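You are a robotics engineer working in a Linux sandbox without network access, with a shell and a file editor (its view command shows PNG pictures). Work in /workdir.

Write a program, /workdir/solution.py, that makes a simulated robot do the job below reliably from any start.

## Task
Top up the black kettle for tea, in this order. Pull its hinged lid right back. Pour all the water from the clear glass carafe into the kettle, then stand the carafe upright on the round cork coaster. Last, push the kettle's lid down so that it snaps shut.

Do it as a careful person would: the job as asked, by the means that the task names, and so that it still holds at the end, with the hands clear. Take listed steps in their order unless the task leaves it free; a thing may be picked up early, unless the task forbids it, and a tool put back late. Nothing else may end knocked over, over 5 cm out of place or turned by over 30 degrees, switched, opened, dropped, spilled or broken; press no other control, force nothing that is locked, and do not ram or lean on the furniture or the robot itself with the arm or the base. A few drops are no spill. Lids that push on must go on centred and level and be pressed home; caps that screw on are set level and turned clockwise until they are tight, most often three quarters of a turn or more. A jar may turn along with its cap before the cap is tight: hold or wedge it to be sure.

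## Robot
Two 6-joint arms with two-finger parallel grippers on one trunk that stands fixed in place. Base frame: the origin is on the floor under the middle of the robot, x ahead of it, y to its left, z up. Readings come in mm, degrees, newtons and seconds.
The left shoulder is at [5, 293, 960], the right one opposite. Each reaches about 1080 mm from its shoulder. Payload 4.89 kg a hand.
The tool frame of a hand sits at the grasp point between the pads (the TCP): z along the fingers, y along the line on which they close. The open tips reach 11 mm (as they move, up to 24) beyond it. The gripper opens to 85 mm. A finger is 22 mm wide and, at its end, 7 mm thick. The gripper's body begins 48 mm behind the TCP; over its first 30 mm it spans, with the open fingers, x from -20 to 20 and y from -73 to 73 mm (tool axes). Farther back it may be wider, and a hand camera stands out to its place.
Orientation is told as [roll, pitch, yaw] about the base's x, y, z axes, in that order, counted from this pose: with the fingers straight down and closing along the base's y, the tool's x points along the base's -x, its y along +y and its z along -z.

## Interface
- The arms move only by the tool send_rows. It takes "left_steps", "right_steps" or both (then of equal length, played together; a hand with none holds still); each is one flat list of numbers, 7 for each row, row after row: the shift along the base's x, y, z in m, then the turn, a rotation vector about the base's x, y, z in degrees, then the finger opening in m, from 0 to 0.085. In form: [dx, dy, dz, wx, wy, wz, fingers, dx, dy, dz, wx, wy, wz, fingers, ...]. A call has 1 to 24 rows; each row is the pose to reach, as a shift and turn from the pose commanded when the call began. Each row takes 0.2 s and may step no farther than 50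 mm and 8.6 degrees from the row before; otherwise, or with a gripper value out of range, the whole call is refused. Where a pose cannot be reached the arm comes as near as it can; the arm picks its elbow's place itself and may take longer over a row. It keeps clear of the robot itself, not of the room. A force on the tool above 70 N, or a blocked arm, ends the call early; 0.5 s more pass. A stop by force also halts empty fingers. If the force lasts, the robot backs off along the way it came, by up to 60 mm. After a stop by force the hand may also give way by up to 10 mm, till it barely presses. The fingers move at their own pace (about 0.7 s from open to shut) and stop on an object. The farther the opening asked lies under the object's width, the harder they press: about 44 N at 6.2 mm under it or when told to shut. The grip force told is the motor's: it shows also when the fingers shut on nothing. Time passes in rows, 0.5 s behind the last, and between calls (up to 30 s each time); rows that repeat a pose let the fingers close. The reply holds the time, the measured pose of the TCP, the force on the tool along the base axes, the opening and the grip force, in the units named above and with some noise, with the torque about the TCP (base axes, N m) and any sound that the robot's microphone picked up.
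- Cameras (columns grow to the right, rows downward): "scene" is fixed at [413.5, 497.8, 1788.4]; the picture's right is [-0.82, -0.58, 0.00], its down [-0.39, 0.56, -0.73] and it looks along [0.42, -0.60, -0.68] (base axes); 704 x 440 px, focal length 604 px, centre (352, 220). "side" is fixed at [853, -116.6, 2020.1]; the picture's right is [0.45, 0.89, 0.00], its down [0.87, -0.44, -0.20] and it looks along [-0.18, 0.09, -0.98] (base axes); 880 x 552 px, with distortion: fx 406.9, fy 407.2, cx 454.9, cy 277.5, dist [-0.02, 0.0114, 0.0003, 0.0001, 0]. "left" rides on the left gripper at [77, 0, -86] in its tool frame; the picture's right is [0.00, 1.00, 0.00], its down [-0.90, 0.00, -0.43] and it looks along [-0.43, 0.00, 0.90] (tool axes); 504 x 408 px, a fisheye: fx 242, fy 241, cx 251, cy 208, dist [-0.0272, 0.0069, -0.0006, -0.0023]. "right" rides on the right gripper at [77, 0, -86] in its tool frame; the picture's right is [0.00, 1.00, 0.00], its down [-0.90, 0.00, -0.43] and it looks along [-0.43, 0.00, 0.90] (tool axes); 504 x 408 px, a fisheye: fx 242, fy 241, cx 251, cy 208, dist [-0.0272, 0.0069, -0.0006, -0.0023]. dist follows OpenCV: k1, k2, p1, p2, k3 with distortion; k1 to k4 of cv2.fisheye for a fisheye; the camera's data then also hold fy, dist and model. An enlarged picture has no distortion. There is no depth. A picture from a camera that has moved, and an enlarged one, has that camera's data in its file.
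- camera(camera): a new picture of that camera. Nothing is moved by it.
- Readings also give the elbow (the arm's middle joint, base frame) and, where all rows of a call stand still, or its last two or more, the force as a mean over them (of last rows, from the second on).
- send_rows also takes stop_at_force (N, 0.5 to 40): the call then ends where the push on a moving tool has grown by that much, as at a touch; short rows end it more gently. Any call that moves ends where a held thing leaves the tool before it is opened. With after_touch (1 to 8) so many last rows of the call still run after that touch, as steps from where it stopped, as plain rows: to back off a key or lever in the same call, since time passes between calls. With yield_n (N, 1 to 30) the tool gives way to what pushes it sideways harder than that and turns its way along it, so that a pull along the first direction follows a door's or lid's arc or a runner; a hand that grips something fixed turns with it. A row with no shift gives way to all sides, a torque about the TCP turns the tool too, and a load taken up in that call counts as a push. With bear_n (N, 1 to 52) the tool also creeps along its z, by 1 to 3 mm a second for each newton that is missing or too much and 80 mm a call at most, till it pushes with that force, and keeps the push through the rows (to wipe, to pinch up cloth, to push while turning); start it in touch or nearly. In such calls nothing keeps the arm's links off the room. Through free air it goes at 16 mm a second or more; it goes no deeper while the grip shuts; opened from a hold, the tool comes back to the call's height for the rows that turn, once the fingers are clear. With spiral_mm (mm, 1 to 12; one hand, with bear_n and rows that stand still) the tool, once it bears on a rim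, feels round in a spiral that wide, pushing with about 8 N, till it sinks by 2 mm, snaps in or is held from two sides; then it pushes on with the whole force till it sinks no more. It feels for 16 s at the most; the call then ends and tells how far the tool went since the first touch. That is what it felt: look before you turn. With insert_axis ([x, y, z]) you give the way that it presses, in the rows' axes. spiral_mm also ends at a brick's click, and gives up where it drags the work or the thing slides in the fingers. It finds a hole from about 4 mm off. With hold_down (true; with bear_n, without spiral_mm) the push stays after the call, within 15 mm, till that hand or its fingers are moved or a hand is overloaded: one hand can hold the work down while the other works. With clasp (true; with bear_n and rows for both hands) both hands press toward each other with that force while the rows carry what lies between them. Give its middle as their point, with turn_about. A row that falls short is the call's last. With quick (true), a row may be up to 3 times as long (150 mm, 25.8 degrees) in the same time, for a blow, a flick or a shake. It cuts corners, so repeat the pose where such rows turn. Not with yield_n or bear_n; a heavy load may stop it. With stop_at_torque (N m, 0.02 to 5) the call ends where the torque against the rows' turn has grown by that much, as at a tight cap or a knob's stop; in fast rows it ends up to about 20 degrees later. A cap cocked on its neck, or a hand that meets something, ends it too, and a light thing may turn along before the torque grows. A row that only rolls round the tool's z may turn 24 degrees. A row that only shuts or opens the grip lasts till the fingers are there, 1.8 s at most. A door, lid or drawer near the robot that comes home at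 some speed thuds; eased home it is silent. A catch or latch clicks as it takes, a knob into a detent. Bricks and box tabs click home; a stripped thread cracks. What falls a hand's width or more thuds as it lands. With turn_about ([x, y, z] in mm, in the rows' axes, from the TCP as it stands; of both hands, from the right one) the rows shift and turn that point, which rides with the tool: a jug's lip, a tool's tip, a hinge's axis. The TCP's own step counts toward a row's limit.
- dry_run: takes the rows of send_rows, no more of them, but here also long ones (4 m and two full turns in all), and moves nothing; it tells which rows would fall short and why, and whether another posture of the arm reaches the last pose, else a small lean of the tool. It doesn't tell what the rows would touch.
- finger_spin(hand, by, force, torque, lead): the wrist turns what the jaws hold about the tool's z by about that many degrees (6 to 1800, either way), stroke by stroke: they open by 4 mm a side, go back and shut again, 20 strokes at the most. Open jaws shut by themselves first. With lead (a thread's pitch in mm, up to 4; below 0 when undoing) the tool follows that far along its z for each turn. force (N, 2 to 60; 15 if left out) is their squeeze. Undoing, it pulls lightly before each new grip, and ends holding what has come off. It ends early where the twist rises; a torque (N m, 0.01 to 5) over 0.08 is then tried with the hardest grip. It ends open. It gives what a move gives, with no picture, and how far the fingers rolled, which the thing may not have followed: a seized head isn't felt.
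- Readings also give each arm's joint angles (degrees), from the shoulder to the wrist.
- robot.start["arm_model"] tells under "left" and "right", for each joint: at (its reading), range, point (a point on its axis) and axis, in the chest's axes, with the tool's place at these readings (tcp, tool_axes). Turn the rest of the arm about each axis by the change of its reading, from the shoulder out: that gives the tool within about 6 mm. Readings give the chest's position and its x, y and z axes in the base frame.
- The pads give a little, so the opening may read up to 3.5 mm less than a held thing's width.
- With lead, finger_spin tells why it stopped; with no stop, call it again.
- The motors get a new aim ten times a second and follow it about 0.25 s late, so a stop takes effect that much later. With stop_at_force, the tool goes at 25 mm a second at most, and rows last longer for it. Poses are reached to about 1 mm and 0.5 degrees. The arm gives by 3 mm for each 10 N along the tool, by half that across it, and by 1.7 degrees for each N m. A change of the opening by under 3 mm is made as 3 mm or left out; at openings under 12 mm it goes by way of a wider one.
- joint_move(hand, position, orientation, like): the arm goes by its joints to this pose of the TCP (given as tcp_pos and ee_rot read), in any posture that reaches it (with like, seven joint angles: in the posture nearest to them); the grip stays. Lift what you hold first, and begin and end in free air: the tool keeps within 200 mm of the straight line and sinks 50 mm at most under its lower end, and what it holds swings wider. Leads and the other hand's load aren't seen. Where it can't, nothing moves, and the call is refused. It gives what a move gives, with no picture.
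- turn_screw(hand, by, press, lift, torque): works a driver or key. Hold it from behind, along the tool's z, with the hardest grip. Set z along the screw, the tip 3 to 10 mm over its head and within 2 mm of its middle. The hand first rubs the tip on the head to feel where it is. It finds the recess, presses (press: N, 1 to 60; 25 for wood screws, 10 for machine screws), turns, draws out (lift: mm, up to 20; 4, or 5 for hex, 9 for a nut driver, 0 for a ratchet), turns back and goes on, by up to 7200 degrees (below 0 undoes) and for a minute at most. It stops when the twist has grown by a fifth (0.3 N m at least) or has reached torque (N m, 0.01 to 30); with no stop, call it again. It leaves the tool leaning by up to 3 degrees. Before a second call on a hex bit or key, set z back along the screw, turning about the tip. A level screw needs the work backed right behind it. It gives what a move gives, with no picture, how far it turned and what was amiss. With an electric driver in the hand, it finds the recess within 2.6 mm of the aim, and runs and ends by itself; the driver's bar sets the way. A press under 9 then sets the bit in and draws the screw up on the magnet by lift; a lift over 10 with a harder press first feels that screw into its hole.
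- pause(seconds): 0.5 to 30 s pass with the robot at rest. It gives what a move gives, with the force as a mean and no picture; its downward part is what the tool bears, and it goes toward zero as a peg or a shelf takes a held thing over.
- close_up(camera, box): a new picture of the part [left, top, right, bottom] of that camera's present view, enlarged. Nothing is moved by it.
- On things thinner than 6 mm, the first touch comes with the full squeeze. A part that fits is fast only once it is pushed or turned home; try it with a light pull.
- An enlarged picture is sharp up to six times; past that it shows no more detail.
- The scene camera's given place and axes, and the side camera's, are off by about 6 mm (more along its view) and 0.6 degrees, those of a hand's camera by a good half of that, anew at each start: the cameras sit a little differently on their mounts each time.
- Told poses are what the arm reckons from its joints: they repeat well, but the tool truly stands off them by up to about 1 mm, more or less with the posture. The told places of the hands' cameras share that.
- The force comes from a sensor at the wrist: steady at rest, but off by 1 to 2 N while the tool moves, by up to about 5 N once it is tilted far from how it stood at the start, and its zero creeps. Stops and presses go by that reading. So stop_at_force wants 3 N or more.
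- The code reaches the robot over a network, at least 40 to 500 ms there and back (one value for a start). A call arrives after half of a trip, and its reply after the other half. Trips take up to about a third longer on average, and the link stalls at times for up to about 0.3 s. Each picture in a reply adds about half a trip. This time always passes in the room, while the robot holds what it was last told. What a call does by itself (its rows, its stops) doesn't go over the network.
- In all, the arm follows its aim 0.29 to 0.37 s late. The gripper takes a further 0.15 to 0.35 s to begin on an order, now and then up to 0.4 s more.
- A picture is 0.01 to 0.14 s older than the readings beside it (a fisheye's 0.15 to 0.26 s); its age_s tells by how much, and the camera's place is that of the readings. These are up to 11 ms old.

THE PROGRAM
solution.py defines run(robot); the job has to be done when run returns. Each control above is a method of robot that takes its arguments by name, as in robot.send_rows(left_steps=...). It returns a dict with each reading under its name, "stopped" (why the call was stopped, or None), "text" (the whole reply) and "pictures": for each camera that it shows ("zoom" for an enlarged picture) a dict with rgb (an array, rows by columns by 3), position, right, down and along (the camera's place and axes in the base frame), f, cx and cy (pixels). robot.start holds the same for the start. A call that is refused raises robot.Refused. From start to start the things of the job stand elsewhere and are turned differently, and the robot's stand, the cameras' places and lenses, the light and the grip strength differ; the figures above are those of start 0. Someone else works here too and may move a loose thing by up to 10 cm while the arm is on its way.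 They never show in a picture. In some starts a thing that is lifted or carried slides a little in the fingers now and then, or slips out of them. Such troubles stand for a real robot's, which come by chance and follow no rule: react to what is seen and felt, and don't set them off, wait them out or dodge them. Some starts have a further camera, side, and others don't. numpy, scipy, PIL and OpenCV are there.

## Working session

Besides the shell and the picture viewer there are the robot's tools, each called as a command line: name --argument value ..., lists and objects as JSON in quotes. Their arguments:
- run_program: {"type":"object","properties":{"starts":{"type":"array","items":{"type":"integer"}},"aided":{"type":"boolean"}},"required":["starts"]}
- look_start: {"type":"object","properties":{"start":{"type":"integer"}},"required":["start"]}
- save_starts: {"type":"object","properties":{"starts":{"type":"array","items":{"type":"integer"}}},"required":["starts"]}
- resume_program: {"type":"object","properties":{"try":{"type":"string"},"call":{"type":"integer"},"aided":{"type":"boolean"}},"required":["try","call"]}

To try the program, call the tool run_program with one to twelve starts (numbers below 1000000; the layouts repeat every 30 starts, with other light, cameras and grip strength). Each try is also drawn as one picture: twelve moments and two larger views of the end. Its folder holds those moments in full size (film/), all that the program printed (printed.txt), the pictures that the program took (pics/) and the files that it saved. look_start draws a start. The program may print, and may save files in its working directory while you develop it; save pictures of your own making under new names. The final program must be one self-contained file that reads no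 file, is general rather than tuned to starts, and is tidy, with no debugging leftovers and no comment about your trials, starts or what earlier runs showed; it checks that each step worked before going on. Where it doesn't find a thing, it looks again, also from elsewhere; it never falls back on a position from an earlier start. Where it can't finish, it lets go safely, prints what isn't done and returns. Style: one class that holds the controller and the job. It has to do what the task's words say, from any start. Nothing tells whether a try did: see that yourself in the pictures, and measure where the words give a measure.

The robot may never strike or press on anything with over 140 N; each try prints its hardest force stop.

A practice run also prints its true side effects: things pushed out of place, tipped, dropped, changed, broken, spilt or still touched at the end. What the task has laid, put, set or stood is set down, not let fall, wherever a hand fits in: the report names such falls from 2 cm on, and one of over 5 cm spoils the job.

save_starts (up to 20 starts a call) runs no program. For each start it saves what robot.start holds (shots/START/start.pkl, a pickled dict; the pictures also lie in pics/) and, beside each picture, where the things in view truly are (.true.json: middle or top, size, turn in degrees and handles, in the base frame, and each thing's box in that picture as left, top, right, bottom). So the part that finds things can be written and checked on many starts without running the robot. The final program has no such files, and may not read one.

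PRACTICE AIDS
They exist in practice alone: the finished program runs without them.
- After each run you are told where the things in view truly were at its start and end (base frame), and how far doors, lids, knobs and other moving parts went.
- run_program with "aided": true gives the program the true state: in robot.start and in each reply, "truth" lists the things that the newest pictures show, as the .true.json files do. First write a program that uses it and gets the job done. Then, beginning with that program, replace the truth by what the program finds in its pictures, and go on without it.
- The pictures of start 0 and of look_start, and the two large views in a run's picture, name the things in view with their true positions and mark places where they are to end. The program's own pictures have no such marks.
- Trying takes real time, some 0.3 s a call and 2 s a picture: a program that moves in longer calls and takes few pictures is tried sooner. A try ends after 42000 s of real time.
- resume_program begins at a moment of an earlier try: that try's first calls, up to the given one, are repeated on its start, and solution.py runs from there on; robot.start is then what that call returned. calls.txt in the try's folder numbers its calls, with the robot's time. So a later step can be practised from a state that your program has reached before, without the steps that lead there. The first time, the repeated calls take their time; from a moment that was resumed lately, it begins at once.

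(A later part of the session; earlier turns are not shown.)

```bash
cd /workdir && ls && wc -l final.py devtail.py faults.py && sed -n 1,330p final.py
```

```text
ctl.py
dat.py
devtail.py
dm.py
exp1.py
f1.py
f2.py
f3.py
f4.py
f5.py
f6.py
f7.py
faults.py
final.py
hold.py
job.py
job2.py
lib.py
mos.py
mounts.pkl
off.py
pics
runs
shift.pkl
shots
solution.py
start0
t1.py
t10.py
t2.py
t3.py
t4.py
t5.py
t6.py
t7.py
t8.py
t9.py
tr.py
view
vis.py
  935 final.py
   53 devtail.py
   48 faults.py
 1036 total
"""Top up the kettle from the carafe.

The right hand holds the kettle down while the left pulls the lid back by its knob. The right hand
pours the carafe out and stands it on the coaster; the left lowers the lid and presses it shut.
Things are found by laying the outlines of solid models over the edges in the hand cameras' pictures.

Units are mm, degrees and N. A pose is a position and a matrix whose columns are its axes.
"""
import cv2
import numpy as np
from scipy import ndimage
from scipy.spatial.transform import Rotation

X, Y, Z = np.eye(3)
LEFT, RIGHT = HANDS = 'left', 'right'


# ---------------------------------------------------------------------------------------- geometry

def turn(vector):
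    return Rotation.from_rotvec(vector, degrees=True).as_matrix()


def turn_between(first, second):
    return Rotation.from_matrix(second @ first.T).as_rotvec(degrees=True)


def toward(heading):
    return turn(heading * Z) @ X


def heading_of(vector):
    return np.degrees(np.arctan2(vector[1], vector[0]))


def apart(first, second):
    """Level distance."""
    return np.linalg.norm(first[..., :2] - second[..., :2], axis=-1)


def aim(heading, pitch=0):
    """Tool axes with the fingers pointing that way and closing level, the camera underneath."""
    return turn(heading * Z) @ turn((90 + pitch) * Y)


def behind(pose, back, up=0):
    return pose[0] - back * pose[1][:, 2] + up * Z, pose[1]


def blend(first, second, share):
    return (first[0] + share * (second[0] - first[0]),
            turn(share * turn_between(first[1], second[1])) @ first[1])


def swung(pose, pivot, vector):
    return pivot + turn(vector) @ (pose[0] - pivot), turn(vector) @ pose[1]


def grid(*values):
    return np.stack(np.meshgrid(*values, indexing='ij'), -1).reshape(-1, len(values)).astype(float)


def spaced(reach, step):
    return np.arange(-reach, reach + step / 2, step)


def steps(start, end, pace):
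    """Values after start up to end, about pace apart."""
    return np.linspace(start, end, max(round(abs(end - start) / pace), 1) + 1)[1:]


def lathe(*profile):
    """Points of a round solid, from its (height, radius) pairs."""
    circle = np.array([np.cos(a) * X + np.sin(a) * Y for a in np.radians(np.arange(0, 360, 7.5))])
    return np.vstack([height * Z + radius * circle for height, radius in profile])


# ------------------------------------------------------------------------------------------ models
# A model is a list of bodies, a body a list of convex parts, a part its shade and its points. The
# shade tells how a part stands out from what lies behind it; a hidden part only covers others.

DARK, LIGHT, FAINT, HIDDEN = 1, -1, 0, None

# The kettle's frame stands on the worktop under its middle, with y toward the spout.
KETTLE_PROFILE = [(0, 88), (22, 88), (23, 78), (212, 61), (225, 35)]
HINGE = np.array([0, -62, 215.])
KNOB = np.array([0, 13, 238.])
HANDLE_TOP = np.array([0, -90, 196.])
RIM, LID_OPEN = 212, 82

CARAFE_PROFILE = [(0, 48.5), (112, 48.5), (188, 26.5), (205, 26.5), (250, 36)]
NECK = 196
CARAFE = [[(FAINT, lathe(*pair)) for pair in zip(CARAFE_PROFILE, CARAFE_PROFILE[1:])],
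          [(FAINT, lathe((250, 35)))]]

COASTER_TOP = 6
COASTER = [[(DARK, lathe((0, 50), (COASTER_TOP, 50)))]]


def posed(model, position, axes=np.eye(3)):
    return [[(shade, points @ axes.T + position) for shade, points in body] for body in model]


def kettle_parts():
    """The parts of the power base, the jug, the spout with the handle, and the shut lid."""
    base = [lathe((0, 89.1), (23.5, 89.1))]
    jug = [lathe((23.5, 78.5), (110, 70.4), (170, 64.1), (212.4, 56.8))]
    spout = np.array([(0, 79.2, 212.4), (28, 54, 212.4), (-28, 54, 212.4), (0, 62, 180.8)])
    ball = 11.1 * lathe(*[(np.sin(a), np.cos(a)) for a in np.radians(spaced(90, 15))])[::2]
    handle = [(0, -58, 192.9), (0, -99, 196.6), (0, -113.3, 190), (0, -122.5, 174.4),
              (0, -126.7, 82.6), (0, -114.5, 63.8), (0, -70, 49)]
    bars = [np.vstack([ball + start, ball + end]) for start, end in zip(handle, handle[1:])]
    plug = np.minimum(lathe((209.1, 54), (216, 54)), [np.inf, 36.7, np.inf])
    cover = np.minimum(lathe((214.5, 57.7), (216.7, 57.7), (223.1, 38.1), (224.9, 11.5)),
                       [np.inf, 41.2, np.inf])
    stem = lathe((222, 5.4), (234.7, 5.4)) + 12 * Y
    head = lathe((233.7, 8.5), (235.7, 11.5), (240.5, 11.5), (243, 8.5)) + 12 * Y
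    return base, jug, [spout] + bars, [plug, cover, stem, head]


BASE, JUG, FITTINGS, LID = kettle_parts()
KETTLE_BULK = [[(DARK, points) for points in BASE + JUG + LID[1:2]]]


def kettle_model(position, heading, lid, base=HIDDEN):
    lid_parts = [(points - HINGE) @ turn(lid * X).T + HINGE for points in LID]
    body = [(base, BASE[0])] + [(DARK, points) for points in JUG + FITTINGS + lid_parts]
    return posed([body], position, turn(heading * Z))


def pads_model():
    """The finger pads of a wide open gripper, in the tool's frame."""
    model = []
    for side in (-1, 1):
        face, back, outside = side * 42.5, side * 43.9, side * 49
        model += [[(LIGHT, grid(11, [back, outside], [-26.3, 8.5]))],
                  [(DARK, grid([-11, 11], [face, back], -26.3))],
                  [(DARK, grid([-11, 11], face, [-26.3, 11])),
                   (HIDDEN, grid([-11, 11], [side * 42.8, outside], [-27, 10.5]))]]
    return model


SHOULDER = {LEFT: np.array([60, 420, 960.]), RIGHT: np.array([60, -420, 960.])}


def arm_balls(hand, pose, opening):
    """Balls (x, y, z, radius) that cover the hand, wrist and forearm; None if out of reach."""
    position, axes = pose
    side = np.sign(SHOULDER[hand][1])
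    wrist = position - 242 * axes[:, 2] - SHOULDER[hand]
    ahead = toward(heading_of(wrist) + side * np.degrees(np.arcsin(134 / np.hypot(*wrist[:2]))))
    across = np.cross(Z, ahead)
    link = np.cross(axes[:, 2], across)
    bend = np.linalg.norm(link)
    if bend < 0.4:
        return None
    wrist = wrist - 100 * link / bend
    end = wrist - (wrist @ across) * across
    span = np.linalg.norm(end)
    if span > 806:
        return None
    rise = np.arcsin(end[2] / span) + np.arccos((425 ** 2 + span ** 2 - 392 ** 2) / (850 * span))
    elbow = 425 * (np.cos(rise) * ahead + np.sin(rise) * Z)
    arm = np.vstack([wrist + np.outer([-20, 20, 60], link / bend),
                     wrist + np.outer([45, 90, 155], side * across), np.linspace(end, elbow, 9)])
    gripper = [(0, 0, -70, 32), (-44, 0, -95, 19), (-44, 0, -113, 19), (84, 9, -101, 21),
               (84, -9, -101, 21), (55, 0, -112, 14)] + [(0, 0, z, 39) for z in range(-125, -270, -28)]
    for s in (-1, 1):
        gripper += [(0, s * (opening / 2 + 17), -32, 17), (0, s * (opening / 3 + 33), -54, 18),
                    (0, s * (opening / 5 + 43), -75, 19)]
    gripper = np.array(gripper)
    return np.vstack([np.c_[gripper[:, :3] @ axes.T + position, gripper[:, 3]],
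                      np.c_[arm + SHOULDER[hand], np.full(len(arm), 41)]])


def room_to_round(balls, foot, profile):
    """Least gap between balls and an upright round thing."""
    heights = np.arange(0, profile[-1][0] + 1, 5)
    outside = np.maximum(apart(balls, foot)[:, None] - np.interp(heights, *np.transpose(profile)), 0)
    return np.min(np.hypot(outside, balls[:, 2:3] - foot[2] - heights) - balls[:, 3:])


def room_between(first, second):
    return np.min(np.linalg.norm(first[:, None, :3] - second[:, :3], axis=2) - first[:, 3:] - second[:, 3])


# ------------------------------------------------------------------------------------------ vision
# A view is an enlarged picture with its camera's data. Its mount is the shift and the turn, in the
# tool's axes, that make up for the way the camera sits on the hand.

def make_view(picture, hand, pose, mount):
    colours = picture['rgb'].astype(np.float32)
    brightness = np.log(colours @ np.float32([0.6, 0.3, 0.1]) + 12)
    return dict(hand=hand, pose=pose, mount=mount, colours=colours,
                image=cv2.GaussianBlur(brightness, (0, 0), 0.7),
                eye=np.array(picture['position']), f=picture['f'],
                axes=np.array([picture['right'], picture['down'], picture['along']]),
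                centre=np.array([picture['cx'], picture['cy']]) - 0.5)


def tinted(view):
    """The view with blueness in the place of brightness, so that cork is dark."""
    colours = np.log(cv2.GaussianBlur(view['colours'], (0, 0), 1) + 12)
    return dict(view, image=colours[..., 2] - colours[..., 0])


def project(view, points):
    (position, axes), mount = view['pose'], view['mount']
    moved = (points - position) @ turn(axes @ mount[3:]).T + position + axes @ mount[:3]
    local = (moved - view['eye']) @ view['axes'].T
    return view['centre'] + view['f'] * local[..., :2] / np.maximum(local[..., 2:], 1)


def points_of(model):
    return np.vstack([points for body in model for _, points in body])


def outline(view, model, gap):
    """Spots along the bodies' outlines: two point numbers, the share between them and the shade."""
    rows, count = [], 0
    for body in model:
        pixels = [project(view, points) for _, points in body]
        hulls = [cv2.convexHull(np.float32(p), returnPoints=False).ravel() for p in pixels]
        for part, (shade, points) in enumerate(body):
            if shade is not HIDDEN and len(hulls[part]) > 2:
                ring = np.append(hulls[part], hulls[part][0])
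                run = np.append(0, np.cumsum(np.linalg.norm(np.diff(pixels[part][ring], axis=0), axis=1)))
                places = np.interp(np.arange(gap / 2, min(run[-1], 4000), gap), run, range(len(ring)))
                first, second, share = ring[places.astype(int)], ring[places.astype(int) + 1], places % 1
                spots = pixels[part][first] + share[:, None] * (pixels[part][second] - pixels[part][first])
                free = np.ones(len(spots), bool)
                for other in set(range(len(body))) - {part}:
                    corners = pixels[other][hulls[other]]
                    normals = outward(np.roll(corners, -1, 0) - corners)
                    free &= np.max(spots @ normals.T - np.sum(corners * normals, 1), 1) > -0.15
                rows.append(np.c_[first + count, second + count, share, np.full(len(share), shade)][free])
            count += len(points)
    return np.vstack(rows)


def outward(sides):
    return sides[:, ::-1] * [1, -1] / (np.linalg.norm(sides, axis=1, keepdims=True) + 1e-9)


def spots_on(points, edges):
    """The spots of an outline on these points, and the outline's direction at each."""
    first, second = points[edges[:, 0].astype(int)], points[edges[:, 1].astype(int)]
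    return first + edges[:, 2:3] * (second - first), second - first


def edge_fields(image, blur):
    """The direction of the edge at each pixel as a complex number: with, and without, its sign."""
    down, right = np.gradient(image)
    size = np.hypot(right, down)
    unit = (right + 1j * down) / np.hypot(size, 1.5 * np.median(size) + 1e-6)
    return np.array([np.pad(ndimage.gaussian_filter(field, blur), 1) for field in (unit, unit ** 2)])


def scan(views, models, offsets, blur):
    """How well each model, shifted by each offset, lies on the views' edges (up to 1)."""
    scores = np.zeros((len(models), len(offsets)))
    for view in views:
        fields, size = edge_fields(view['image'], blur), np.array(view['image'].shape[::-1])
        for number, model in enumerate(models):
            points = points_of(model)
            if np.any(np.abs(project(view, points.mean(0)) - size / 2) > 0.7 * size):
                continue
            edges = outline(view, model, 4)
            normals = outward(spots_on(project(view, points), edges)[1]) @ [1, -1j]
            faint = edges[:, 3] == FAINT
            pixels = project(view, spots_on(points, edges)[0] + offsets[:, None])
            columns, rows = np.clip(np.rint(pixels) + 1, 0, size + 1).astype(int).transpose(2, 0, 1)
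            found = fields[faint.astype(int), rows, columns]
            scores[number] += np.mean((found * np.where(faint, normals ** 2, normals * edges[:, 3])).real, 1)
    return scores / len(views)


def search(views, model, middle, reach, step, blur):
    """Places within reach (x, y, z) of the middle and the model's score at each, the best first."""
    cells = np.ceil(np.maximum(reach, 1) / 50)
    halves = np.array(reach) / cells
    centres = middle + grid(*[half * spaced(count - 1, 2) for half, count in zip(halves, cells)])
    offsets = grid(*[spaced(half, step) for half in halves])
    scores = scan(views, [posed(model, centre) for centre in centres], offsets, blur).ravel()
    order = np.argsort(-scores)
    return (centres[:, None] + offsets).reshape(-1, 3)[order], scores[order]


def fit(views, scene, guess, spread, blurs):
    """Pull an outline onto the views' edges, with a reach that narrows from blur to blur.

    scene(values, view) gives the view and the model for these values, which lie within about spread
    of the guess. Returns the values and the least share of the outline that lies on edges in a view.
    """
    values, spread = np.array(guess, float), np.array(spread, float)
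    for blur in blurs:
        matrix, pull, matches = np.diag(spread ** -2), (guess - values) / spread ** 2, []
        reach = spaced(int(2.5 * blur) + 3, 0.5)
        for view in views:
            trials = [scene(values + 0.01 * change, view) for change in np.eye(len(values) + 1, len(values), -1)]
            pixels = [project(seen, points_of(model)) for seen, model in trials]
            edges = outline(*trials[0], 4)
            spots = spots_on(pixels[0], edges)[0]
            edges = edges[np.all((spots > 3) & (spots < np.array(view['image'].shape[::-1]) - 4), 1)]
            spots, sides = spots_on(pixels[0], edges)
            normals = outward(sides)
            slopes = np.array([np.sum((spots_on(p, edges)[0] - spots) * normals, 1) / 0.01 for p in pixels[1:]])
            strength = edge_strength(view['image'], spots, normals, edges[:, 3:], reach)
            weights = strength * np.exp(-0.5 * (reach / blur) ** 2)
            total = weights.sum(1)
            miss = weights @ reach / (total + 1e-9)
            trust = 0.3 * total / (total + 0.5) / (blur ** 2 + miss ** 2)
            matrix += (slopes * trust) @ slopes.T
            pull += 1.3 * slopes @ (trust * miss)
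            matches.append(strength[:, np.abs(reach) <= 1].max(1).sum() / max(len(spots), 50))
        values += np.linalg.solve(matrix, pull)
    return values, min(matches)


def edge_strength(image, spots, normals, shades, reach):
    """How strong an edge of the right shade is along each spot's normal, relative to the strongest."""
    line = spots[:, None] + np.r_[reach[0] - 0.5, reach, reach[-1] + 0.5][:, None] * normals[:, None]
    band = line + spaced(3, 1.5)[:, None, None, None] * outward(normals)[:, None]
    profile = ndimage.map_coordinates(image, [band[..., 1], band[..., 0]], order=1, mode='nearest').mean(0)
    rise = profile[:, 2:] - profile[:, :-2]
    rise = np.where(shades == FAINT, 3 * np.abs(rise), np.maximum(rise * shades, 0))
    return rise ** 2 / (rise.max(1, keepdims=True) ** 2 + 0.05 ** 2)


COARSE_TO_FINE = (8, 6, 4, 3, 2, 1.5, 1.2, 1, 1)
```

```bash
cd /workdir && sed -n 330,640p final.py
```

```text
COARSE_TO_FINE = (8, 6, 4, 3, 2, 1.5, 1.2, 1, 1)


# ----------------------------------------------------------------------------------------- the job

class KettleJob:
    """Drives the two arms and their cameras through the job, and checks each step."""

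    ATTEMPTS = 4
    WIDE_OPEN = 85
    WORK_MIDDLE = np.array([900, -50, 850.])
    WORK_REACH = (400, 500)
    MOVE_REACH = 130
    CARRY_HEIGHT = 70
    LOOKOUTS = [{LEFT: (350, 200, 1380), RIGHT: (350, -220, 1380)},
                {LEFT: (470, 330, 1330), RIGHT: (470, -380, 1330)},
                {LEFT: (430, 110, 1470), RIGHT: (430, -190, 1470)}]
    KNOB_AXES = aim(-30, 18)
    # Tilt of the carafe, and its lip's distance from the kettle's axis and height over the rim.
    LIP_PATH = np.array([(0, 130, 110), (30, 78, 80), (45, 55, 66), (60, 35, 54), (75, 26, 43),
                         (90, 25, 29), (100, 25, 23), (110, 25, 20)]).T

    def __init__(self, robot):
        self.robot, self.state = robot, robot.start
        self.opening = dict.fromkeys(HANDS, self.WIDE_OPEN)
        self.mount = {hand: np.zeros(6) for hand in HANDS}
        self.lens = {hand: self.read_lens(hand) for hand in HANDS}
        self.kettle = self.heading = self.lid = self.carafe = self.coaster = None
        self.in_hand = None  # The held carafe's neck in the tool's frame, and its lean about the pads.
        self.on_knob = None  # The left hand's pose and the lid's angle when the knob was gripped.
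        self.push = 0.0  # The force with which the right hand holds the kettle down.
        self.poured = 0.0

    def run(self):
        plan = [('find the things', self.survey), ('open the lid', self.open_lid),
                ('pour the water', self.pour), ('stand the carafe on the coaster', self.stand_carafe),
                ('shut the lid', self.shut_lid)]
        for number, (name, step) in enumerate(plan):
            if not self.attempt(name, step):
                print('Not done:', ', '.join(name for name, _ in plan[number:]))
                return
        print('Done: the water is in the kettle, the carafe is on the coaster and the lid is shut.')

    def attempt(self, name, step):
        """Run a step; after a trouble let go, take the hands clear and begin it anew."""
        troubles = (RuntimeError, self.robot.Refused)
        for _ in range(self.ATTEMPTS):
            try:
                step()
                return True
            except troubles as trouble:
                print(f'Could not {name}: {trouble}')
            try:
                self.let_go()
            except troubles as trouble:
                print(f'Could not take the hands clear: {trouble}')
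        return False

    @staticmethod
    def require(condition, trouble):
        if not condition:
            raise RuntimeError(trouble)

    # ---- arms

    def pose(self, hand):
        rotation = Rotation.from_euler('xyz', self.state[hand + '_ee_rot'], degrees=True)
        return np.array(self.state[hand + '_tcp_pos']), rotation.as_matrix() @ turn(180 * Y)

    def width(self, hand):
        return self.state[hand + '_gripper_width']

    def upward_force(self, hand, seconds=0.5):
        self.state = self.robot.pause(seconds=seconds)
        return self.state[hand + '_mean force'][2]

    def move(self, hand, *poses, step=45, opening=None, exact=True, touch=None):
        """Go through the poses in rows of at most step. Tells whether a touch of that force ended it."""
        if opening is not None:
            self.opening[hand] = opening
        path = [self.pose(hand)]
        for pose in poses:
            last = path[-1]
            count = int(max(np.linalg.norm(pose[0] - last[0]) / step,
                            np.linalg.norm(turn_between(last[1], pose[1])) / 7.5)) + 1
            path += [blend(last, pose, (row + 1) / count) for row in range(count)]
        for first in range(1, len(path), 24):
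            part, (position, axes) = path[first:first + 24], self.pose(hand)
            rows = [np.r_[(p - position) / 1000, turn_between(axes, a), self.opening[hand] / 1000]
                    for p, a in part]
            options = {'stop_at_force': touch} if touch else {}
            self.state = self.robot.send_rows(**{hand + '_steps': np.ravel(rows).tolist()}, **options)
            if self.state['stopped']:
                self.require(touch, f'the {hand} arm was stopped: {self.state["stopped"]}')
                return True
            if exact and not touch:
                miss = np.linalg.norm(self.pose(hand)[0] - part[-1][0])
                self.require(miss < 8, f'the {hand} hand fell {miss:.0f} mm short')
        return False

    def rise(self, hand, height, **options):
        return self.move(hand, behind(self.pose(hand), 0, height), **options)

    def grip(self, hand, opening):
        """Drive the fingers to the opening; gives the width at which they end."""
        self.move(hand, *[self.pose(hand)] * 3, opening=opening, exact=False)
        return self.width(hand)

    def release(self, hand):
        """Open the fingers where they hold something, and draw the hand straight back."""
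        if hand == RIGHT and self.push:
            self.rise(RIGHT, 0.62 * self.push, exact=False)
            self.push = 0.0
        if self.opening[hand] < 45:
            self.grip(hand, np.clip(2 * self.width(hand), 45, self.WIDE_OPEN))
        self.move(hand, behind(self.pose(hand), 60), step=15, exact=False)

    def withdraw(self, hand):
        """Let go and take the hand back to its lookout."""
        lookout = self.LOOKOUTS[0][hand]
        if np.linalg.norm(self.pose(hand)[0] - lookout) > 150:
            self.release(hand)
            self.move(hand, behind(self.pose(hand), 55, 40), exact=False)
        self.look(hand, lookout, self.WORK_MIDDLE)

    def let_go(self):
        """Stand a held carafe back where it was taken from, and take both hands clear."""
        self.withdraw(LEFT)
        if self.holds_carafe():
            if self.tilt() > 10:
                self.tip(0, 5)
            axes = self.side_axes(self.carafe, 3)
            self.carry(self.carafe + (NECK + self.CARRY_HEIGHT) * Z, axes)
            self.set_down(self.carafe, axes)
        self.in_hand = None
        self.withdraw(RIGHT)

    # ---- cameras

    def read_lens(self, hand):
        picture, (position, axes) = self.robot.start['pictures'][hand], self.pose(hand)
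        return dict(eye=(picture['position'] - position) @ axes, f=picture['f'],
                    axes=np.array([picture['right'], picture['down'], picture['along']]) @ axes,
                    centre=np.array([picture['cx'], picture['cy']]), size=picture['rgb'].shape[1::-1])

    def look(self, hand, eye, target):
        """Bring the hand's camera to the eye, with the target in view clear of the fingers."""
        sight = target - eye
        axes = aim(heading_of(sight), np.degrees(np.arctan2(-sight[2], np.hypot(*sight[:2]))) + 8)
        self.move(hand, (eye - axes @ self.lens[hand]['eye'], axes), opening=self.WIDE_OPEN, exact=False)

    def zoom(self, hand, middle, radius):
        """A view of what lies within the radius of the middle."""
        lens, (position, axes) = self.lens[hand], self.pose(hand)
        sight = lens['axes'] @ ((middle - position) @ axes - lens['eye'])
        aside = np.hypot(*sight[:2]) + 1e-9
        centre = lens['centre'] + lens['f'] * np.arctan2(aside, sight[2]) * sight[:2] / aside
        half = lens['f'] * np.arctan(radius / np.linalg.norm(sight))
        box = np.clip([centre - half, centre + half], 0, lens['size']).astype(int)
        picture = self.robot.close_up(camera=hand, box=box.ravel().tolist())['pictures']['zoom']
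        return make_view(picture, hand, (position, axes), self.mount[hand])

    def from_lookouts(self, find, trouble):
        """Go from one pair of lookouts to the next till find succeeds there."""
        for lookout in self.LOOKOUTS:
            for hand in HANDS:
                self.look(hand, lookout[hand], self.WORK_MIDDLE)
            if find():
                return
        raise RuntimeError(trouble)

    def overview(self):
        return [self.zoom(hand, self.WORK_MIDDLE, 570) for hand in HANDS]

    def places_on_worktop(self, views, model):
        """The likeliest places of the model on the worktop, clear of the kettle and of each other."""
        middle = np.r_[self.WORK_MIDDLE[:2], self.kettle[2]]
        places = search(views, model, middle, (*self.WORK_REACH, 0), 4, 0.9)[0]
        places = places[apart(places, self.kettle) > 140]
        for _ in range(3):
            yield places[0]
            places = places[apart(places, places[0]) > 60]

    # ---- finding things

    def survey(self):
        self.from_lookouts(lambda: all(self.see_pads(hand) for hand in HANDS), 'the fingers are not in view')
        self.from_lookouts(self.find_kettle, 'no kettle in view')
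        self.from_lookouts(self.find_coaster, 'no coaster in view')
        self.from_lookouts(self.find_carafe, 'no carafe in view')

    def see_pads(self, hand):
        """Measure the camera's shift on its mount from the hand's own finger pads."""
        position, axes = self.pose(hand)
        view = dict(self.zoom(hand, position, 69), mount=np.zeros(6))
        pads, shifts = posed(pads_model(), position, axes), grid(*[spaced(15, 1)] * 3)
        guess = shifts[scan([view], [pads], shifts @ axes.T, 1).argmax()]
        shift, match = fit([view], lambda v, seen: (dict(seen, mount=np.r_[v, 0, 0, 0]), pads),
                           guess, [3, 3, 3], (2, 1.5, 1.2, 1, 1, 1))
        self.mount[hand] = np.r_[shift, 0, 0, 0]
        return match > 0.55

    def find_kettle(self):
        """Find the kettle, and with it the worktop's height and the cameras' turns on their mounts."""
        places, scores = search(self.overview(), KETTLE_BULK, self.WORK_MIDDLE, (*self.WORK_REACH, 150), 10, 2)
        if scores[0] < 0.4:
            return False
        views = [self.zoom(hand, places[0] + 115 * Z, 190) for hand in HANDS]
        headings, offsets = spaced(45, 15), grid(*[spaced(12, 4)] * 3)
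        scores = scan(views, [kettle_model(places[0], heading, 0, DARK) for heading in headings], offsets, 3)
        if scores.max() < 0.33:
            return False
        heading, offset = np.unravel_index(scores.argmax(), scores.shape)
        self.kettle, self.heading = places[0] + offsets[offset], headings[heading]
        views += self.circle_kettle()
        lid = self.guess_lid(views, self.kettle)

        def mount(values, hand):
            return np.r_[self.mount[hand][:3], values[5:8] if hand == LEFT else values[8:]]

        values, match = fit(views, lambda v, seen: (dict(seen, mount=mount(v, seen['hand'])),
                                                    kettle_model(v[:3], v[3], v[4], DARK)),
                            np.r_[self.kettle, self.heading, lid, np.zeros(6)],
                            [20, 20, 20, 10, 3] + [0.4] * 6, COARSE_TO_FINE)
        if match < 0.55:
            return False
        self.kettle, self.heading, self.lid = values[:3], values[3], values[4]
        self.mount = {hand: mount(values, hand) for hand in HANDS}
        return True

    def view_kettle(self, heading):
        knob = self.kettle + KNOB[2] * Z
        self.look(LEFT, knob - 295 * toward(self.heading + heading) + 60 * Z, knob - 40 * Z)
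        return self.zoom(LEFT, knob - 50 * Z, 185)

    def circle_kettle(self):
        """Views of the kettle from three sides; the left hand ends facing the knob."""
        return [self.view_kettle(heading) for heading in (-55, -10, -35)]

    def guess_lid(self, views, position):
        angles = np.linspace(0, LID_OPEN, 13)
        models = [kettle_model(position, self.heading, angle) for angle in angles]
        return angles[scan(views, models, grid(spaced(4, 2), spaced(4, 2), 0), 2).max(1).argmax()]

    def fit_kettle(self, views, position, lid, spread):
        """The kettle's place, heading and lid angle near a guess, and how well they match."""
        values, match = fit(views, lambda v, seen: (seen, kettle_model(np.r_[v[:2], position[2]], v[2], v[3])),
                            np.r_[position[:2], self.heading, lid], spread, COARSE_TO_FINE[1:])
        return (np.r_[values[:2], position[2]], values[2], values[3]), match

    def see_kettle(self, views, tolerance=0):
        """Look for the kettle round its last place, and take a change beyond the tolerance over."""
        bulk = posed(KETTLE_BULK, 0 * Z, turn(self.heading * Z))
        place = search(views, bulk, self.kettle, (self.MOVE_REACH, self.MOVE_REACH, 0), 4, 2)[0][0]
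        (place, heading, lid), match = self.fit_kettle(views, place, self.guess_lid(views, place), [10, 10, 5, 5])
        if match < 0.45:
            return False
        if apart(place, self.kettle) > tolerance:
            self.kettle, self.heading = place, heading
        self.lid = lid
        return True

    def measure_kettle(self):
        if not self.see_kettle(self.circle_kettle()):
            self.from_lookouts(self.find_kettle, 'the kettle is no longer in view')

    def see_knob(self):
        """Refine the kettle's place and the lid's angle from just before the knob."""
        view = self.zoom(LEFT, self.on_lid(KNOB, self.lid)[0], 85)
        found, match = self.fit_kettle([view], self.kettle, self.lid, [3, 3, 2, 3])
        self.require(match > 0.36 and apart(found[0], self.kettle) < 8, 'the lid is not where it was')
        self.kettle, self.heading, self.lid = found

    def find_coaster(self):
        for place in self.places_on_worktop([tinted(view) for view in self.overview()], COASTER):
            if self.see_coaster([self.zoom(hand, place, 120) for hand in HANDS], place, 30):
                return True
        return False

    def see_coaster(self, views, near, reach):
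        views = [tinted(view) for view in views]
        places, scores = search(views, COASTER, near, (reach, reach, 0), 2, 1.2)
        if scores[0] < 0.6:
            return False
        self.coaster = self.settle(views, COASTER, places[0], (2, 1.5, 1, 1))
        return True

    def find_carafe(self):
        for place in self.places_on_worktop(self.overview(), CARAFE):
            if self.see_carafe(HANDS, place, 30):
                return True
        return False

    def see_carafe(self, hands, near, reach):
        views = [self.zoom(hand, near + 125 * Z, 180) for hand in hands]
        places, scores = search(views, CARAFE, near, (reach, reach, 0), 2, 1.2)
        best = np.argmax(apart(places, self.kettle) > 140)
        if scores[best] < 0.36:
            return False
        self.carafe = self.settle(views, CARAFE, places[best], (3, 2.5, 2, 2))
        return True

    @staticmethod
    def settle(views, model, place, blurs):
        """Refine the place of a round thing that stands at a known height."""
        shift = fit(views, lambda v, seen: (seen, posed(model, place + np.r_[v, 0])), [0, 0], [5, 5], blurs)[0]
        return place + np.r_[shift, 0]

    def see_held_carafe(self, view):
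        """Measure how the carafe sits in the right hand, where it may slide and lean."""
        position, axes = self.pose(RIGHT)
```

```bash
cd /workdir && sed -n 640,920p final.py
```

```text
        position, axes = self.pose(RIGHT)

        def model(values):
            upright = axes @ turn(values[3] * Y) @ aim(0).T
            return posed(CARAFE, position + axes @ values[:3] - NECK * upright[:, 2], upright)

        leans, slides = spaced(8, 1), grid([0, 1, 2], 0, spaced(30, 1) - 5)
        scores = scan([view], [model(np.r_[0, 0, 0, lean]) for lean in leans], slides @ axes.T, 1.2)
        if scores.max() < 0.33:
            return False
        lean, slide = np.unravel_index(scores.argmax(), scores.shape)
        self.in_hand = fit([view], lambda v, seen: (seen, model(v)), np.r_[slides[slide], leans[lean]],
                           [0.4, 0.5, 5, 2], (3, 2.5, 2, 2))[0]
        return True

    def watch(self, eyes, middle, radius, see, trouble):
        """Look at the held carafe and its goal with the left camera, from one eye after another."""
        seen = False
        for eye in eyes:
            self.look(LEFT, eye, middle)
            view = self.zoom(LEFT, middle, radius)
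            seen = see(view) or seen
            if self.see_held_carafe(view) and seen:
                break
        self.require(seen, trouble)
        self.require(self.holds_carafe(), 'the carafe has left the hand')

    # ---- the lid

    def on_kettle(self, position, axes):
        return swung((self.kettle + position, axes), self.kettle, self.heading * Z)

    def on_lid(self, position, angle):
        """The pose of a point of the lid at that angle, with the axes of the hand on the knob."""
        return self.on_kettle(*swung((position, self.KNOB_AXES), HINGE, angle * X))

    def knob_grip(self):
        return self.on_lid(KNOB - self.KNOB_AXES @ [4.5, 0, 12], self.lid)

    def take_knob(self):
        self.move(LEFT, behind(self.knob_grip(), 65, 15 * np.cos(np.radians(self.lid))), opening=50)
        self.see_knob()
        self.move(LEFT, self.knob_grip(), step=15)
        self.require(19 < self.grip(LEFT, 10) < 28, 'the fingers missed the knob')
        self.on_knob = self.pose(LEFT), self.lid

    def swing_lid(self, angle, pace):
        """Lead the gripped knob round the hinge to that angle, by about pace degrees a row."""
        (start, first), (hinge, axes) = self.on_knob, self.on_kettle(HINGE, np.eye(3))
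        arc = [swung(start, hinge, (value - first) * axes[:, 0]) for value in steps(self.lid, angle, pace)]
        self.move(LEFT, *arc, exact=False)
        self.require(self.width(LEFT) > 15, 'the knob slipped from the fingers')
        self.lid = angle

    def plan_hold(self):
        """The grip on the handle that keeps the right arm clear of the carafe, kettle and left arm."""
        left_arm, choices = arm_balls(LEFT, self.knob_grip(), 50), []
        self.require(left_arm is not None, 'the knob is out of reach')
        for heading, pitch, flip in grid(range(0, 91, 15), range(20, 81, 10), (1, -1)):
            along = aim(heading, pitch)[:, 2]
            if abs(along @ Y) > 0.6:
                continue
            across = flip * np.cross(along, Y) / np.linalg.norm(np.cross(along, Y))
            grip = behind(self.on_kettle(HANDLE_TOP, np.c_[np.cross(across, along), across, along]), 6)
            way = [blend(self.pose(RIGHT), behind(grip, 115, 40), share) for share in (0.25, 0.5, 0.75, 1)]
            arms = [arm_balls(RIGHT, pose, 45) for pose in way + [behind(grip, 55), grip]]
            if all(arm is not None for arm in arms):
                balls = np.vstack(arms)
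                room = min(room_to_round(balls, self.carafe, CARAFE_PROFILE), room_between(balls, left_arm),
                           room_to_round(balls, self.kettle, KETTLE_PROFILE) + 10, 40)
                if room > 0:
                    choices.append((room + min(pitch, 60) / 10 + 1.5 * flip, grip))
        self.require(choices, 'there is no room to hold the handle')
        return max(choices, key=lambda choice: choice[0])[1]

    def hold_kettle(self):
        """Press the kettle down by its handle, so that the pull on the catch cannot lift it."""
        self.withdraw(RIGHT)
        if not self.see_carafe([RIGHT], self.carafe, 8):
            self.from_lookouts(self.find_carafe, 'no carafe in view')
            self.measure_kettle()
        grip, before = self.plan_hold(), self.kettle
        self.move(RIGHT, behind(grip, 115, 40), opening=45)
        self.move(RIGHT, behind(grip, 55))
        seen = self.see_kettle([self.zoom(LEFT, self.kettle + 180 * Z, 175)], 8)
        self.require(seen and self.kettle is before, 'the kettle is not where it was')
        self.move(RIGHT, grip, step=15)
        self.require(19 < self.grip(RIGHT, 0) < 30, 'the fingers missed the handle')
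        rest = self.upward_force(RIGHT)
        self.rise(RIGHT, -21, step=1, touch=36)
        self.push = max(self.upward_force(RIGHT) - rest, 0)
        self.require(self.push > 10, 'the handle gave way')

    def free_catch(self):
        """Lift the gripped knob till the pull on it is gone."""
        rest = self.upward_force(LEFT)
        for angle in (11, 15, 19):
            self.swing_lid(angle, 0.5)
            if rest - self.upward_force(LEFT) < 7:
                return
        self.swing_lid(self.on_knob[1], 1)
        raise RuntimeError('the catch does not give')

    def open_lid(self):
        self.measure_kettle()
        if self.lid < 8:
            self.hold_kettle()
            self.take_knob()
            self.free_catch()
            self.withdraw(RIGHT)
        elif self.lid < LID_OPEN - 6:
            self.take_knob()
        else:
            return
        self.swing_lid(LID_OPEN - 4, 5)
        self.swing_lid(LID_OPEN + 0.5, 1.5)
        self.release(LEFT)
        self.measure_kettle()
        self.require(self.lid > LID_OPEN - 6, f'the lid stands at {self.lid:.0f} degrees')

    def shut_lid(self):
        """Lower the lid onto its catch by the knob, then press on the knob with the shut fingers."""
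        self.measure_kettle()
        if self.lid > 8:
            self.take_knob()
            self.swing_lid(8, 4)
            self.swing_lid(2.5, 1.5)
            self.release(LEFT)
        clear = behind(self.knob_grip(), 60, 15)
        self.move(LEFT, clear, opening=50)
        self.see_knob()
        on_top = self.on_lid(KNOB + 5 * Z + 2 * toward(-30) - self.KNOB_AXES @ [11, 0, 24], 0)
        self.move(LEFT, behind(on_top, 20, 25), opening=0)
        self.move(LEFT, behind(on_top, 0, 10))
        for depth, force in ((21, 22), (8, 10), (8, 10)):
            self.rise(LEFT, -depth, step=0.9, touch=force)
            clicked = 'click' in self.state['text']
            if clicked:
                break
        self.move(LEFT, behind(on_top, 0, 25), exact=False)
        self.move(LEFT, clear, opening=50)
        self.lid = 1.4
        self.see_knob()
        self.require(self.lid < (4 if clicked else 1.4), 'the lid has not snapped shut')
        self.withdraw(LEFT)

    # ---- the carafe

    def holds_carafe(self):
        return self.in_hand is not None and self.width(RIGHT) > 45

    def neck_pose(self):
        position, axes = self.pose(RIGHT)
        return position + axes @ self.in_hand[:3], axes @ turn(self.in_hand[3] * Y)

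    def tilt(self):
        return np.degrees(np.arccos(np.clip(-self.neck_pose()[1][2, 0], -1, 1)))

    def move_neck(self, *poses, **options):
        """Like move, for the poses of the held carafe's neck."""
        tools = [(position, axes @ turn(-self.in_hand[3] * Y)) for position, axes in poses]
        touched = self.move(RIGHT, *[(p - a @ self.in_hand[:3], a) for p, a in tools], **options)
        self.require(self.holds_carafe(), 'the carafe has left the hand')
        return touched

    @staticmethod
    def side_axes(place, swing):
        """Level tool axes toward a place, swung to the left of the line from the right shoulder."""
        return aim(heading_of(place - SHOULDER[RIGHT]) + swing)

    def face_carafe(self, foot, axes):
        self.look(RIGHT, foot - 300 * axes[:, 2] + 385 * Z, foot + 135 * Z)

    def take_carafe(self):
        for _ in range(self.ATTEMPTS):
            before = self.carafe
            self.look(LEFT, self.kettle + [-400, 20, 455], before + 125 * Z)
            self.face_carafe(before, self.side_axes(before, 3))
            if not self.see_carafe(HANDS, before, self.MOVE_REACH):
                self.from_lookouts(self.find_carafe, 'no carafe in view')
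            elif apart(before, self.carafe) < 12:
                break
        else:
            raise RuntimeError('the carafe does not keep its place')
        foot = self.carafe
        grip = behind((foot + NECK * Z, self.side_axes(foot, 3)), 3)
        for back in (135, 62):
            self.move(RIGHT, behind(grip, back), step=30)
            self.require(self.see_carafe([LEFT], foot, 30) and apart(foot, self.carafe) < 9,
                         'the carafe is not where it was')
        self.carafe = foot
        self.move(RIGHT, grip, step=20)
        rest = self.upward_force(RIGHT)
        self.require(48 < self.grip(RIGHT, 0) < 63, 'the fingers missed the neck')
        self.in_hand = np.array([1, 0, 3, 0.])
        self.rise(RIGHT, self.CARRY_HEIGHT, step=10)
        self.require(rest - self.upward_force(RIGHT) > 2 and self.holds_carafe(), 'the carafe did not come up')

    def carry(self, neck, axes):
        """Carry the upright carafe round the front of the kettle, clear of its handle and switch."""
        start = self.neck_pose()
        first, last = (np.array([(heading_of(p - self.kettle) - self.heading) % 360, apart(p, self.kettle),
                                 p[2] - self.kettle[2], heading_of(a[:, 2])]) for p, a in (start, (neck, axes)))
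        poses = []
        for time in np.linspace(0, 1, int(apart(start[0], neck) / 22) + 3)[1:-1]:
            bearing, radius, height, heading = first + (last - first) * time * (1 + time * (3 - 2 * time)) / 2
            radius = max(radius, np.interp(bearing, (170, 240), (160, 205)))
            poses.append((self.kettle + radius * toward(bearing + self.heading) + height * Z, aim(heading)))
        self.move_neck(*poses, (neck, axes))

    def pour_pose(self, tilt):
        """The neck's pose at that tilt: the carafe rolls about the fingers, its lip over the mouth."""
        distance, height = (np.interp(tilt, self.LIP_PATH[0], row) for row in self.LIP_PATH[1:])
        lip = distance * toward(165) + (RIM + height) * Z
        upright = lip - 36 * toward(-48) - 54 * Z, aim(42)
        return self.on_kettle(*swung(upright, lip, tilt * toward(42)))

    def tip(self, tilt, pace):
        """Roll the carafe to the tilt, by about pace degrees a row."""
        self.move_neck(*map(self.pour_pose, steps(self.tilt(), tilt, pace)))

    def drain(self):
        """Wait till the tipped carafe no longer gets lighter."""
        force = self.upward_force(RIGHT, 1.5)
        for _ in range(10):
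            before, force = force, self.upward_force(RIGHT, 1.5)
            if force - before < 0.1:
                return
        raise RuntimeError('the weight does not settle')

    def pour(self):
        if not self.holds_carafe():
            self.take_carafe()
        eyes = [self.kettle + 380 * toward(bearing) + 485 * Z for bearing in (125, 145, 110)]
        middle = self.kettle + 185 * Z - 70 * X
        self.look(LEFT, eyes[0], middle)
        self.carry(*self.pour_pose(0))
        full = self.upward_force(RIGHT)
        for tilt, next_tilt in ((0, 56), (56, 72)):
            self.watch(eyes, middle, 230, lambda view: self.see_kettle([view], 8), 'the kettle is not in view')
            self.require(self.lid > LID_OPEN - 10, 'the lid is no longer open')
            self.move_neck(self.pour_pose(tilt), step=8)
            self.tip(next_tilt, 4)
        self.tip(120, 1)
        self.drain()
        self.tip(0, 5)
        self.poured += self.upward_force(RIGHT) - full
        self.require(self.poured > 1, 'the carafe has not become lighter')

    def set_down(self, foot, axes):
        """Lower the carafe till its foot bears at that place, and let go of it."""
        self.move_neck((foot + (NECK + 12) * Z, axes), step=15)
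        for _ in range(3):
            touched = self.move_neck((foot + (NECK - 11) * Z, axes), step=1, touch=4)
            if touched and self.neck_pose()[0][2] < foot[2] + NECK + 6:
                self.carafe, self.in_hand = foot, None
                self.release(RIGHT)
                return
        self.rise(RIGHT, self.CARRY_HEIGHT, step=15, exact=False)
        raise RuntimeError('the carafe found no rest at the right height')

    def watch_coaster(self):
        """Look at the coaster under the held carafe; tells whether it has kept its place."""
        before = self.coaster
        eye = np.array([min(before[0] - 130, self.kettle[0] - 330), before[1] + 330, before[2] + 380])
        self.watch([eye, eye + [-70, 0, -60], eye + [0, 40, 90]], before + 125 * Z, 215,
                   lambda view: self.see_coaster([view], before, self.MOVE_REACH), 'the coaster is not in view')
        return apart(before, self.coaster) < 12

    def stand_carafe(self):
        if not self.holds_carafe():
            self.from_lookouts(self.find_coaster, 'no coaster in view')
            self.from_lookouts(self.find_carafe, 'no carafe in view')
            if apart(self.carafe, self.coaster) < 14:
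                return
            self.take_carafe()
        for _ in range(self.ATTEMPTS):
            axes = self.side_axes(self.coaster, 15)
            self.carry(self.coaster + (NECK + self.CARRY_HEIGHT) * Z, axes)
            if self.watch_coaster():
                self.move_neck((self.coaster + (NECK + COASTER_TOP + 15) * Z, axes), step=15)
```

```bash
cd /workdir && cat devtail.py faults.py; ls runs
```

```text
# ======== development logging (not part of the final program)
import time as _time, builtins as _b
np.set_printoptions(precision=1, suppress=True, linewidth=220)
_LOG = open('log.txt', 'w'); _T = {}; _N = []; _J = [None]
def _log(*a): _b.print(*a, file=_LOG, flush=True)
def print(*a): _b.print(*a); _log('PRINT', *a)
_fit, _scan = fit, scan
def fit(*a):
    r = _fit(*a); _N.append(f'm{r[1]:.2f}'); return r
def scan(*a):
    r = _scan(*a); _N.append(f's{r.max():.2f}'); return r
def _upd(st):
    for t in st.get('truth', []):
        o = _T.get(t['name'])
        held = _J[0] is not None and _J[0].opening[RIGHT] == 0
        if o and t['name'] in ('carafe', 'coaster', 'kettle') and not (held and t['name'] == 'carafe') and np.linalg.norm(np.subtract(o['centre'], t['centre'])) > 6:
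            print('MOVED', t['name'], o['centre'], t['centre'], t['tilt'])
        _T[t['name']] = t
class _Robot:
    def __init__(s, r): s.r = r; s.start = r.start; s.Refused = r.Refused; _upd(r.start)
    def close_up(s, **k):
        st = s.r.close_up(**k); _upd(st); return st
    def pause(s, **k):
        st = s.r.pause(**k); _upd(st); _log('    pause', st['t'], st['left_mean force'], st['right_mean force']); return st
    def send_rows(s, **k):
        st = s.r.send_rows(**k); _upd(st); h = 'left' if 'left_steps' in k else 'right'
        _log('   ', st['t'], h[0], len(k[h + '_steps']) // 7, st[h + '_tcp_pos'], 'F', st[h + '_contact_force'], 'w', st[h + '_gripper_width'], 'lid', _T.get('kettle lid', {}).get('now'), (st['stopped'] or '')[:90], st.get('heard', ''))
        return st
def _errors(j):
    out = []
    if 'kettle lid' in _T and 'kettle' in _T and j.kettle is not None:
        yaw = _T['kettle']['yaw'] + 90; p = np.array(_T['kettle lid']['pivot']) + turn(Z * yaw) @ [0, 62, -215]
        out += [f'K{j.kettle - p} yaw{j.heading - yaw:.1f} lid{(j.lid or 0) - _T["kettle lid"]["now"]:.1f}']
    if 'coaster' in _T and j.coaster is not None: out += [f'O{(j.coaster - _T["coaster"]["centre"])[:2]}']
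    if 'carafe' in _T and j.in_hand is not None:
        p, a = j.neck_pose(); out += [f'H{j.in_hand} {p + 71 * a[:, 0] - _T["carafe"]["centre"]}']
    elif 'carafe' in _T and j.carafe is not None: out += [f'C{(j.carafe - _T["carafe"]["centre"])[:2]}']
    if not _T: out += [f'K{j.kettle} {j.heading and round(j.heading, 1)} lid {j.lid and round(j.lid, 1)} C{j.carafe} O{j.coaster} H{j.in_hand}']
    return ' '.join(out)
def _wrap(name):
    f = getattr(KettleJob, name)
    def g(s, *a, **k):
        t = _time.process_time(); r = 'raised'
        try:
            r = f(s, *a, **k); return r
        finally:
            _log(name, r if isinstance(r, (bool, np.bool_, str)) else '', ' '.join(_N), _errors(s), f'{_time.process_time() - t:.1f}s'); _N.clear()
    setattr(KettleJob, name, g)
for _n in 'see_pads find_kettle see_kettle see_knob see_coaster see_carafe see_held_carafe hold_kettle open_lid take_carafe pour set_down stand_carafe shut_lid'.split(): _wrap(_n)
def run(robot):
    _J[0] = KettleJob(_Robot(robot)); _J[0].run(); _log('poured', _J[0].poured)


# ======== fault injection (development only)
def _after(name, act, nth=1, when=lambda s, *a: True, before=False):
    f = getattr(KettleJob, name); n = [0]
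    def g(s, *a, **k):
        hit = False
        if when(s, *a): n[0] += 1; hit = n[0] == nth
        if hit and before:
            print('FAULT before', name); new = act(s, *a)
            if new is not None: a = new
        r = f(s, *a, **k)
        if hit and not before: print('FAULT after', name); act(s, *a)
        return r
    setattr(KettleJob, name, g)
def _shift(**kw):
    def act(s, *a):
        for k, v in kw.items(): setattr(s, k, getattr(s, k) + np.r_[v, 0])
    return act
def _raise(s, *a): raise RuntimeError('injected')
def _half(s, *a):
    _sw(s, 42, 5); raise RuntimeError('injected mid swing')
_sw = KettleJob.swing_lid
def _drop(s, *a):
    s.grip(RIGHT, 85); s.upward_force(RIGHT, 1); s.grip(RIGHT, 0); raise RuntimeError('injected drop')
_run = run
def run(robot):
    starts = {0: [360.5, 143.8, 1338.0], 3: [360.2, 144.5, 1306.2], 13: [336.3, 647.0, 1306.2], 15: [341.4, 183.9, 1325.7], 16: [363.7, 134.5, 1363.7], 17: [362.8, 137.6, 1305.5], 18: [360.3, 144.8, 1340.1], 19: [364.8, 132.9, 1306.0]}
    k = min(starts, key=lambda k: np.linalg.norm(np.subtract(starts[k], robot.start['left_tcp_pos'])))
    print('faults of', k)
    if k == 15:
        _after('survey', _shift(carafe=(70, -60), coaster=(60, -75), kettle=(-50, 45)))
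    if k == 16:
        _after('open_lid', _shift(carafe=(-80, -55)))
        _after('take_carafe', _shift(kettle=(-55, 10)))
        _after('pour', _shift(coaster=(70, 70)))
    if k == 17:
        _after('hold_kettle', _raise)
        _after('tip', _raise, when=lambda s, t, p: t == 72)
    if k == 18:
        _after('watch_coaster', _raise)
        _after('swing_lid', _half, when=lambda s, a, p: a == 8, before=True)
    if k == 19:
        _after('swing_lid', _half, when=lambda s, a, p: a == 78, before=True)
        _after('set_down', lambda s, foot, axes: (foot + [14, -14, 0], axes), before=True)
    if k == 3:
        _after('take_carafe', _drop)
    _run(robot)
002_start0
003_start3
004_start13
005_start13
006_start30
006_start32
006_start35
006_start37
007_start30
007_start35
007_start37
008_start30
008_start35
008_start37
009_start11
009_start30
009_start35
009_start8
010_start1
010_start10
010_start2
010_start4
010_start5
010_start6
010_start7
010_start9
011_start12
011_start14
012_start15
012_start16
012_start17
012_start18
012_start19
012_start3
```

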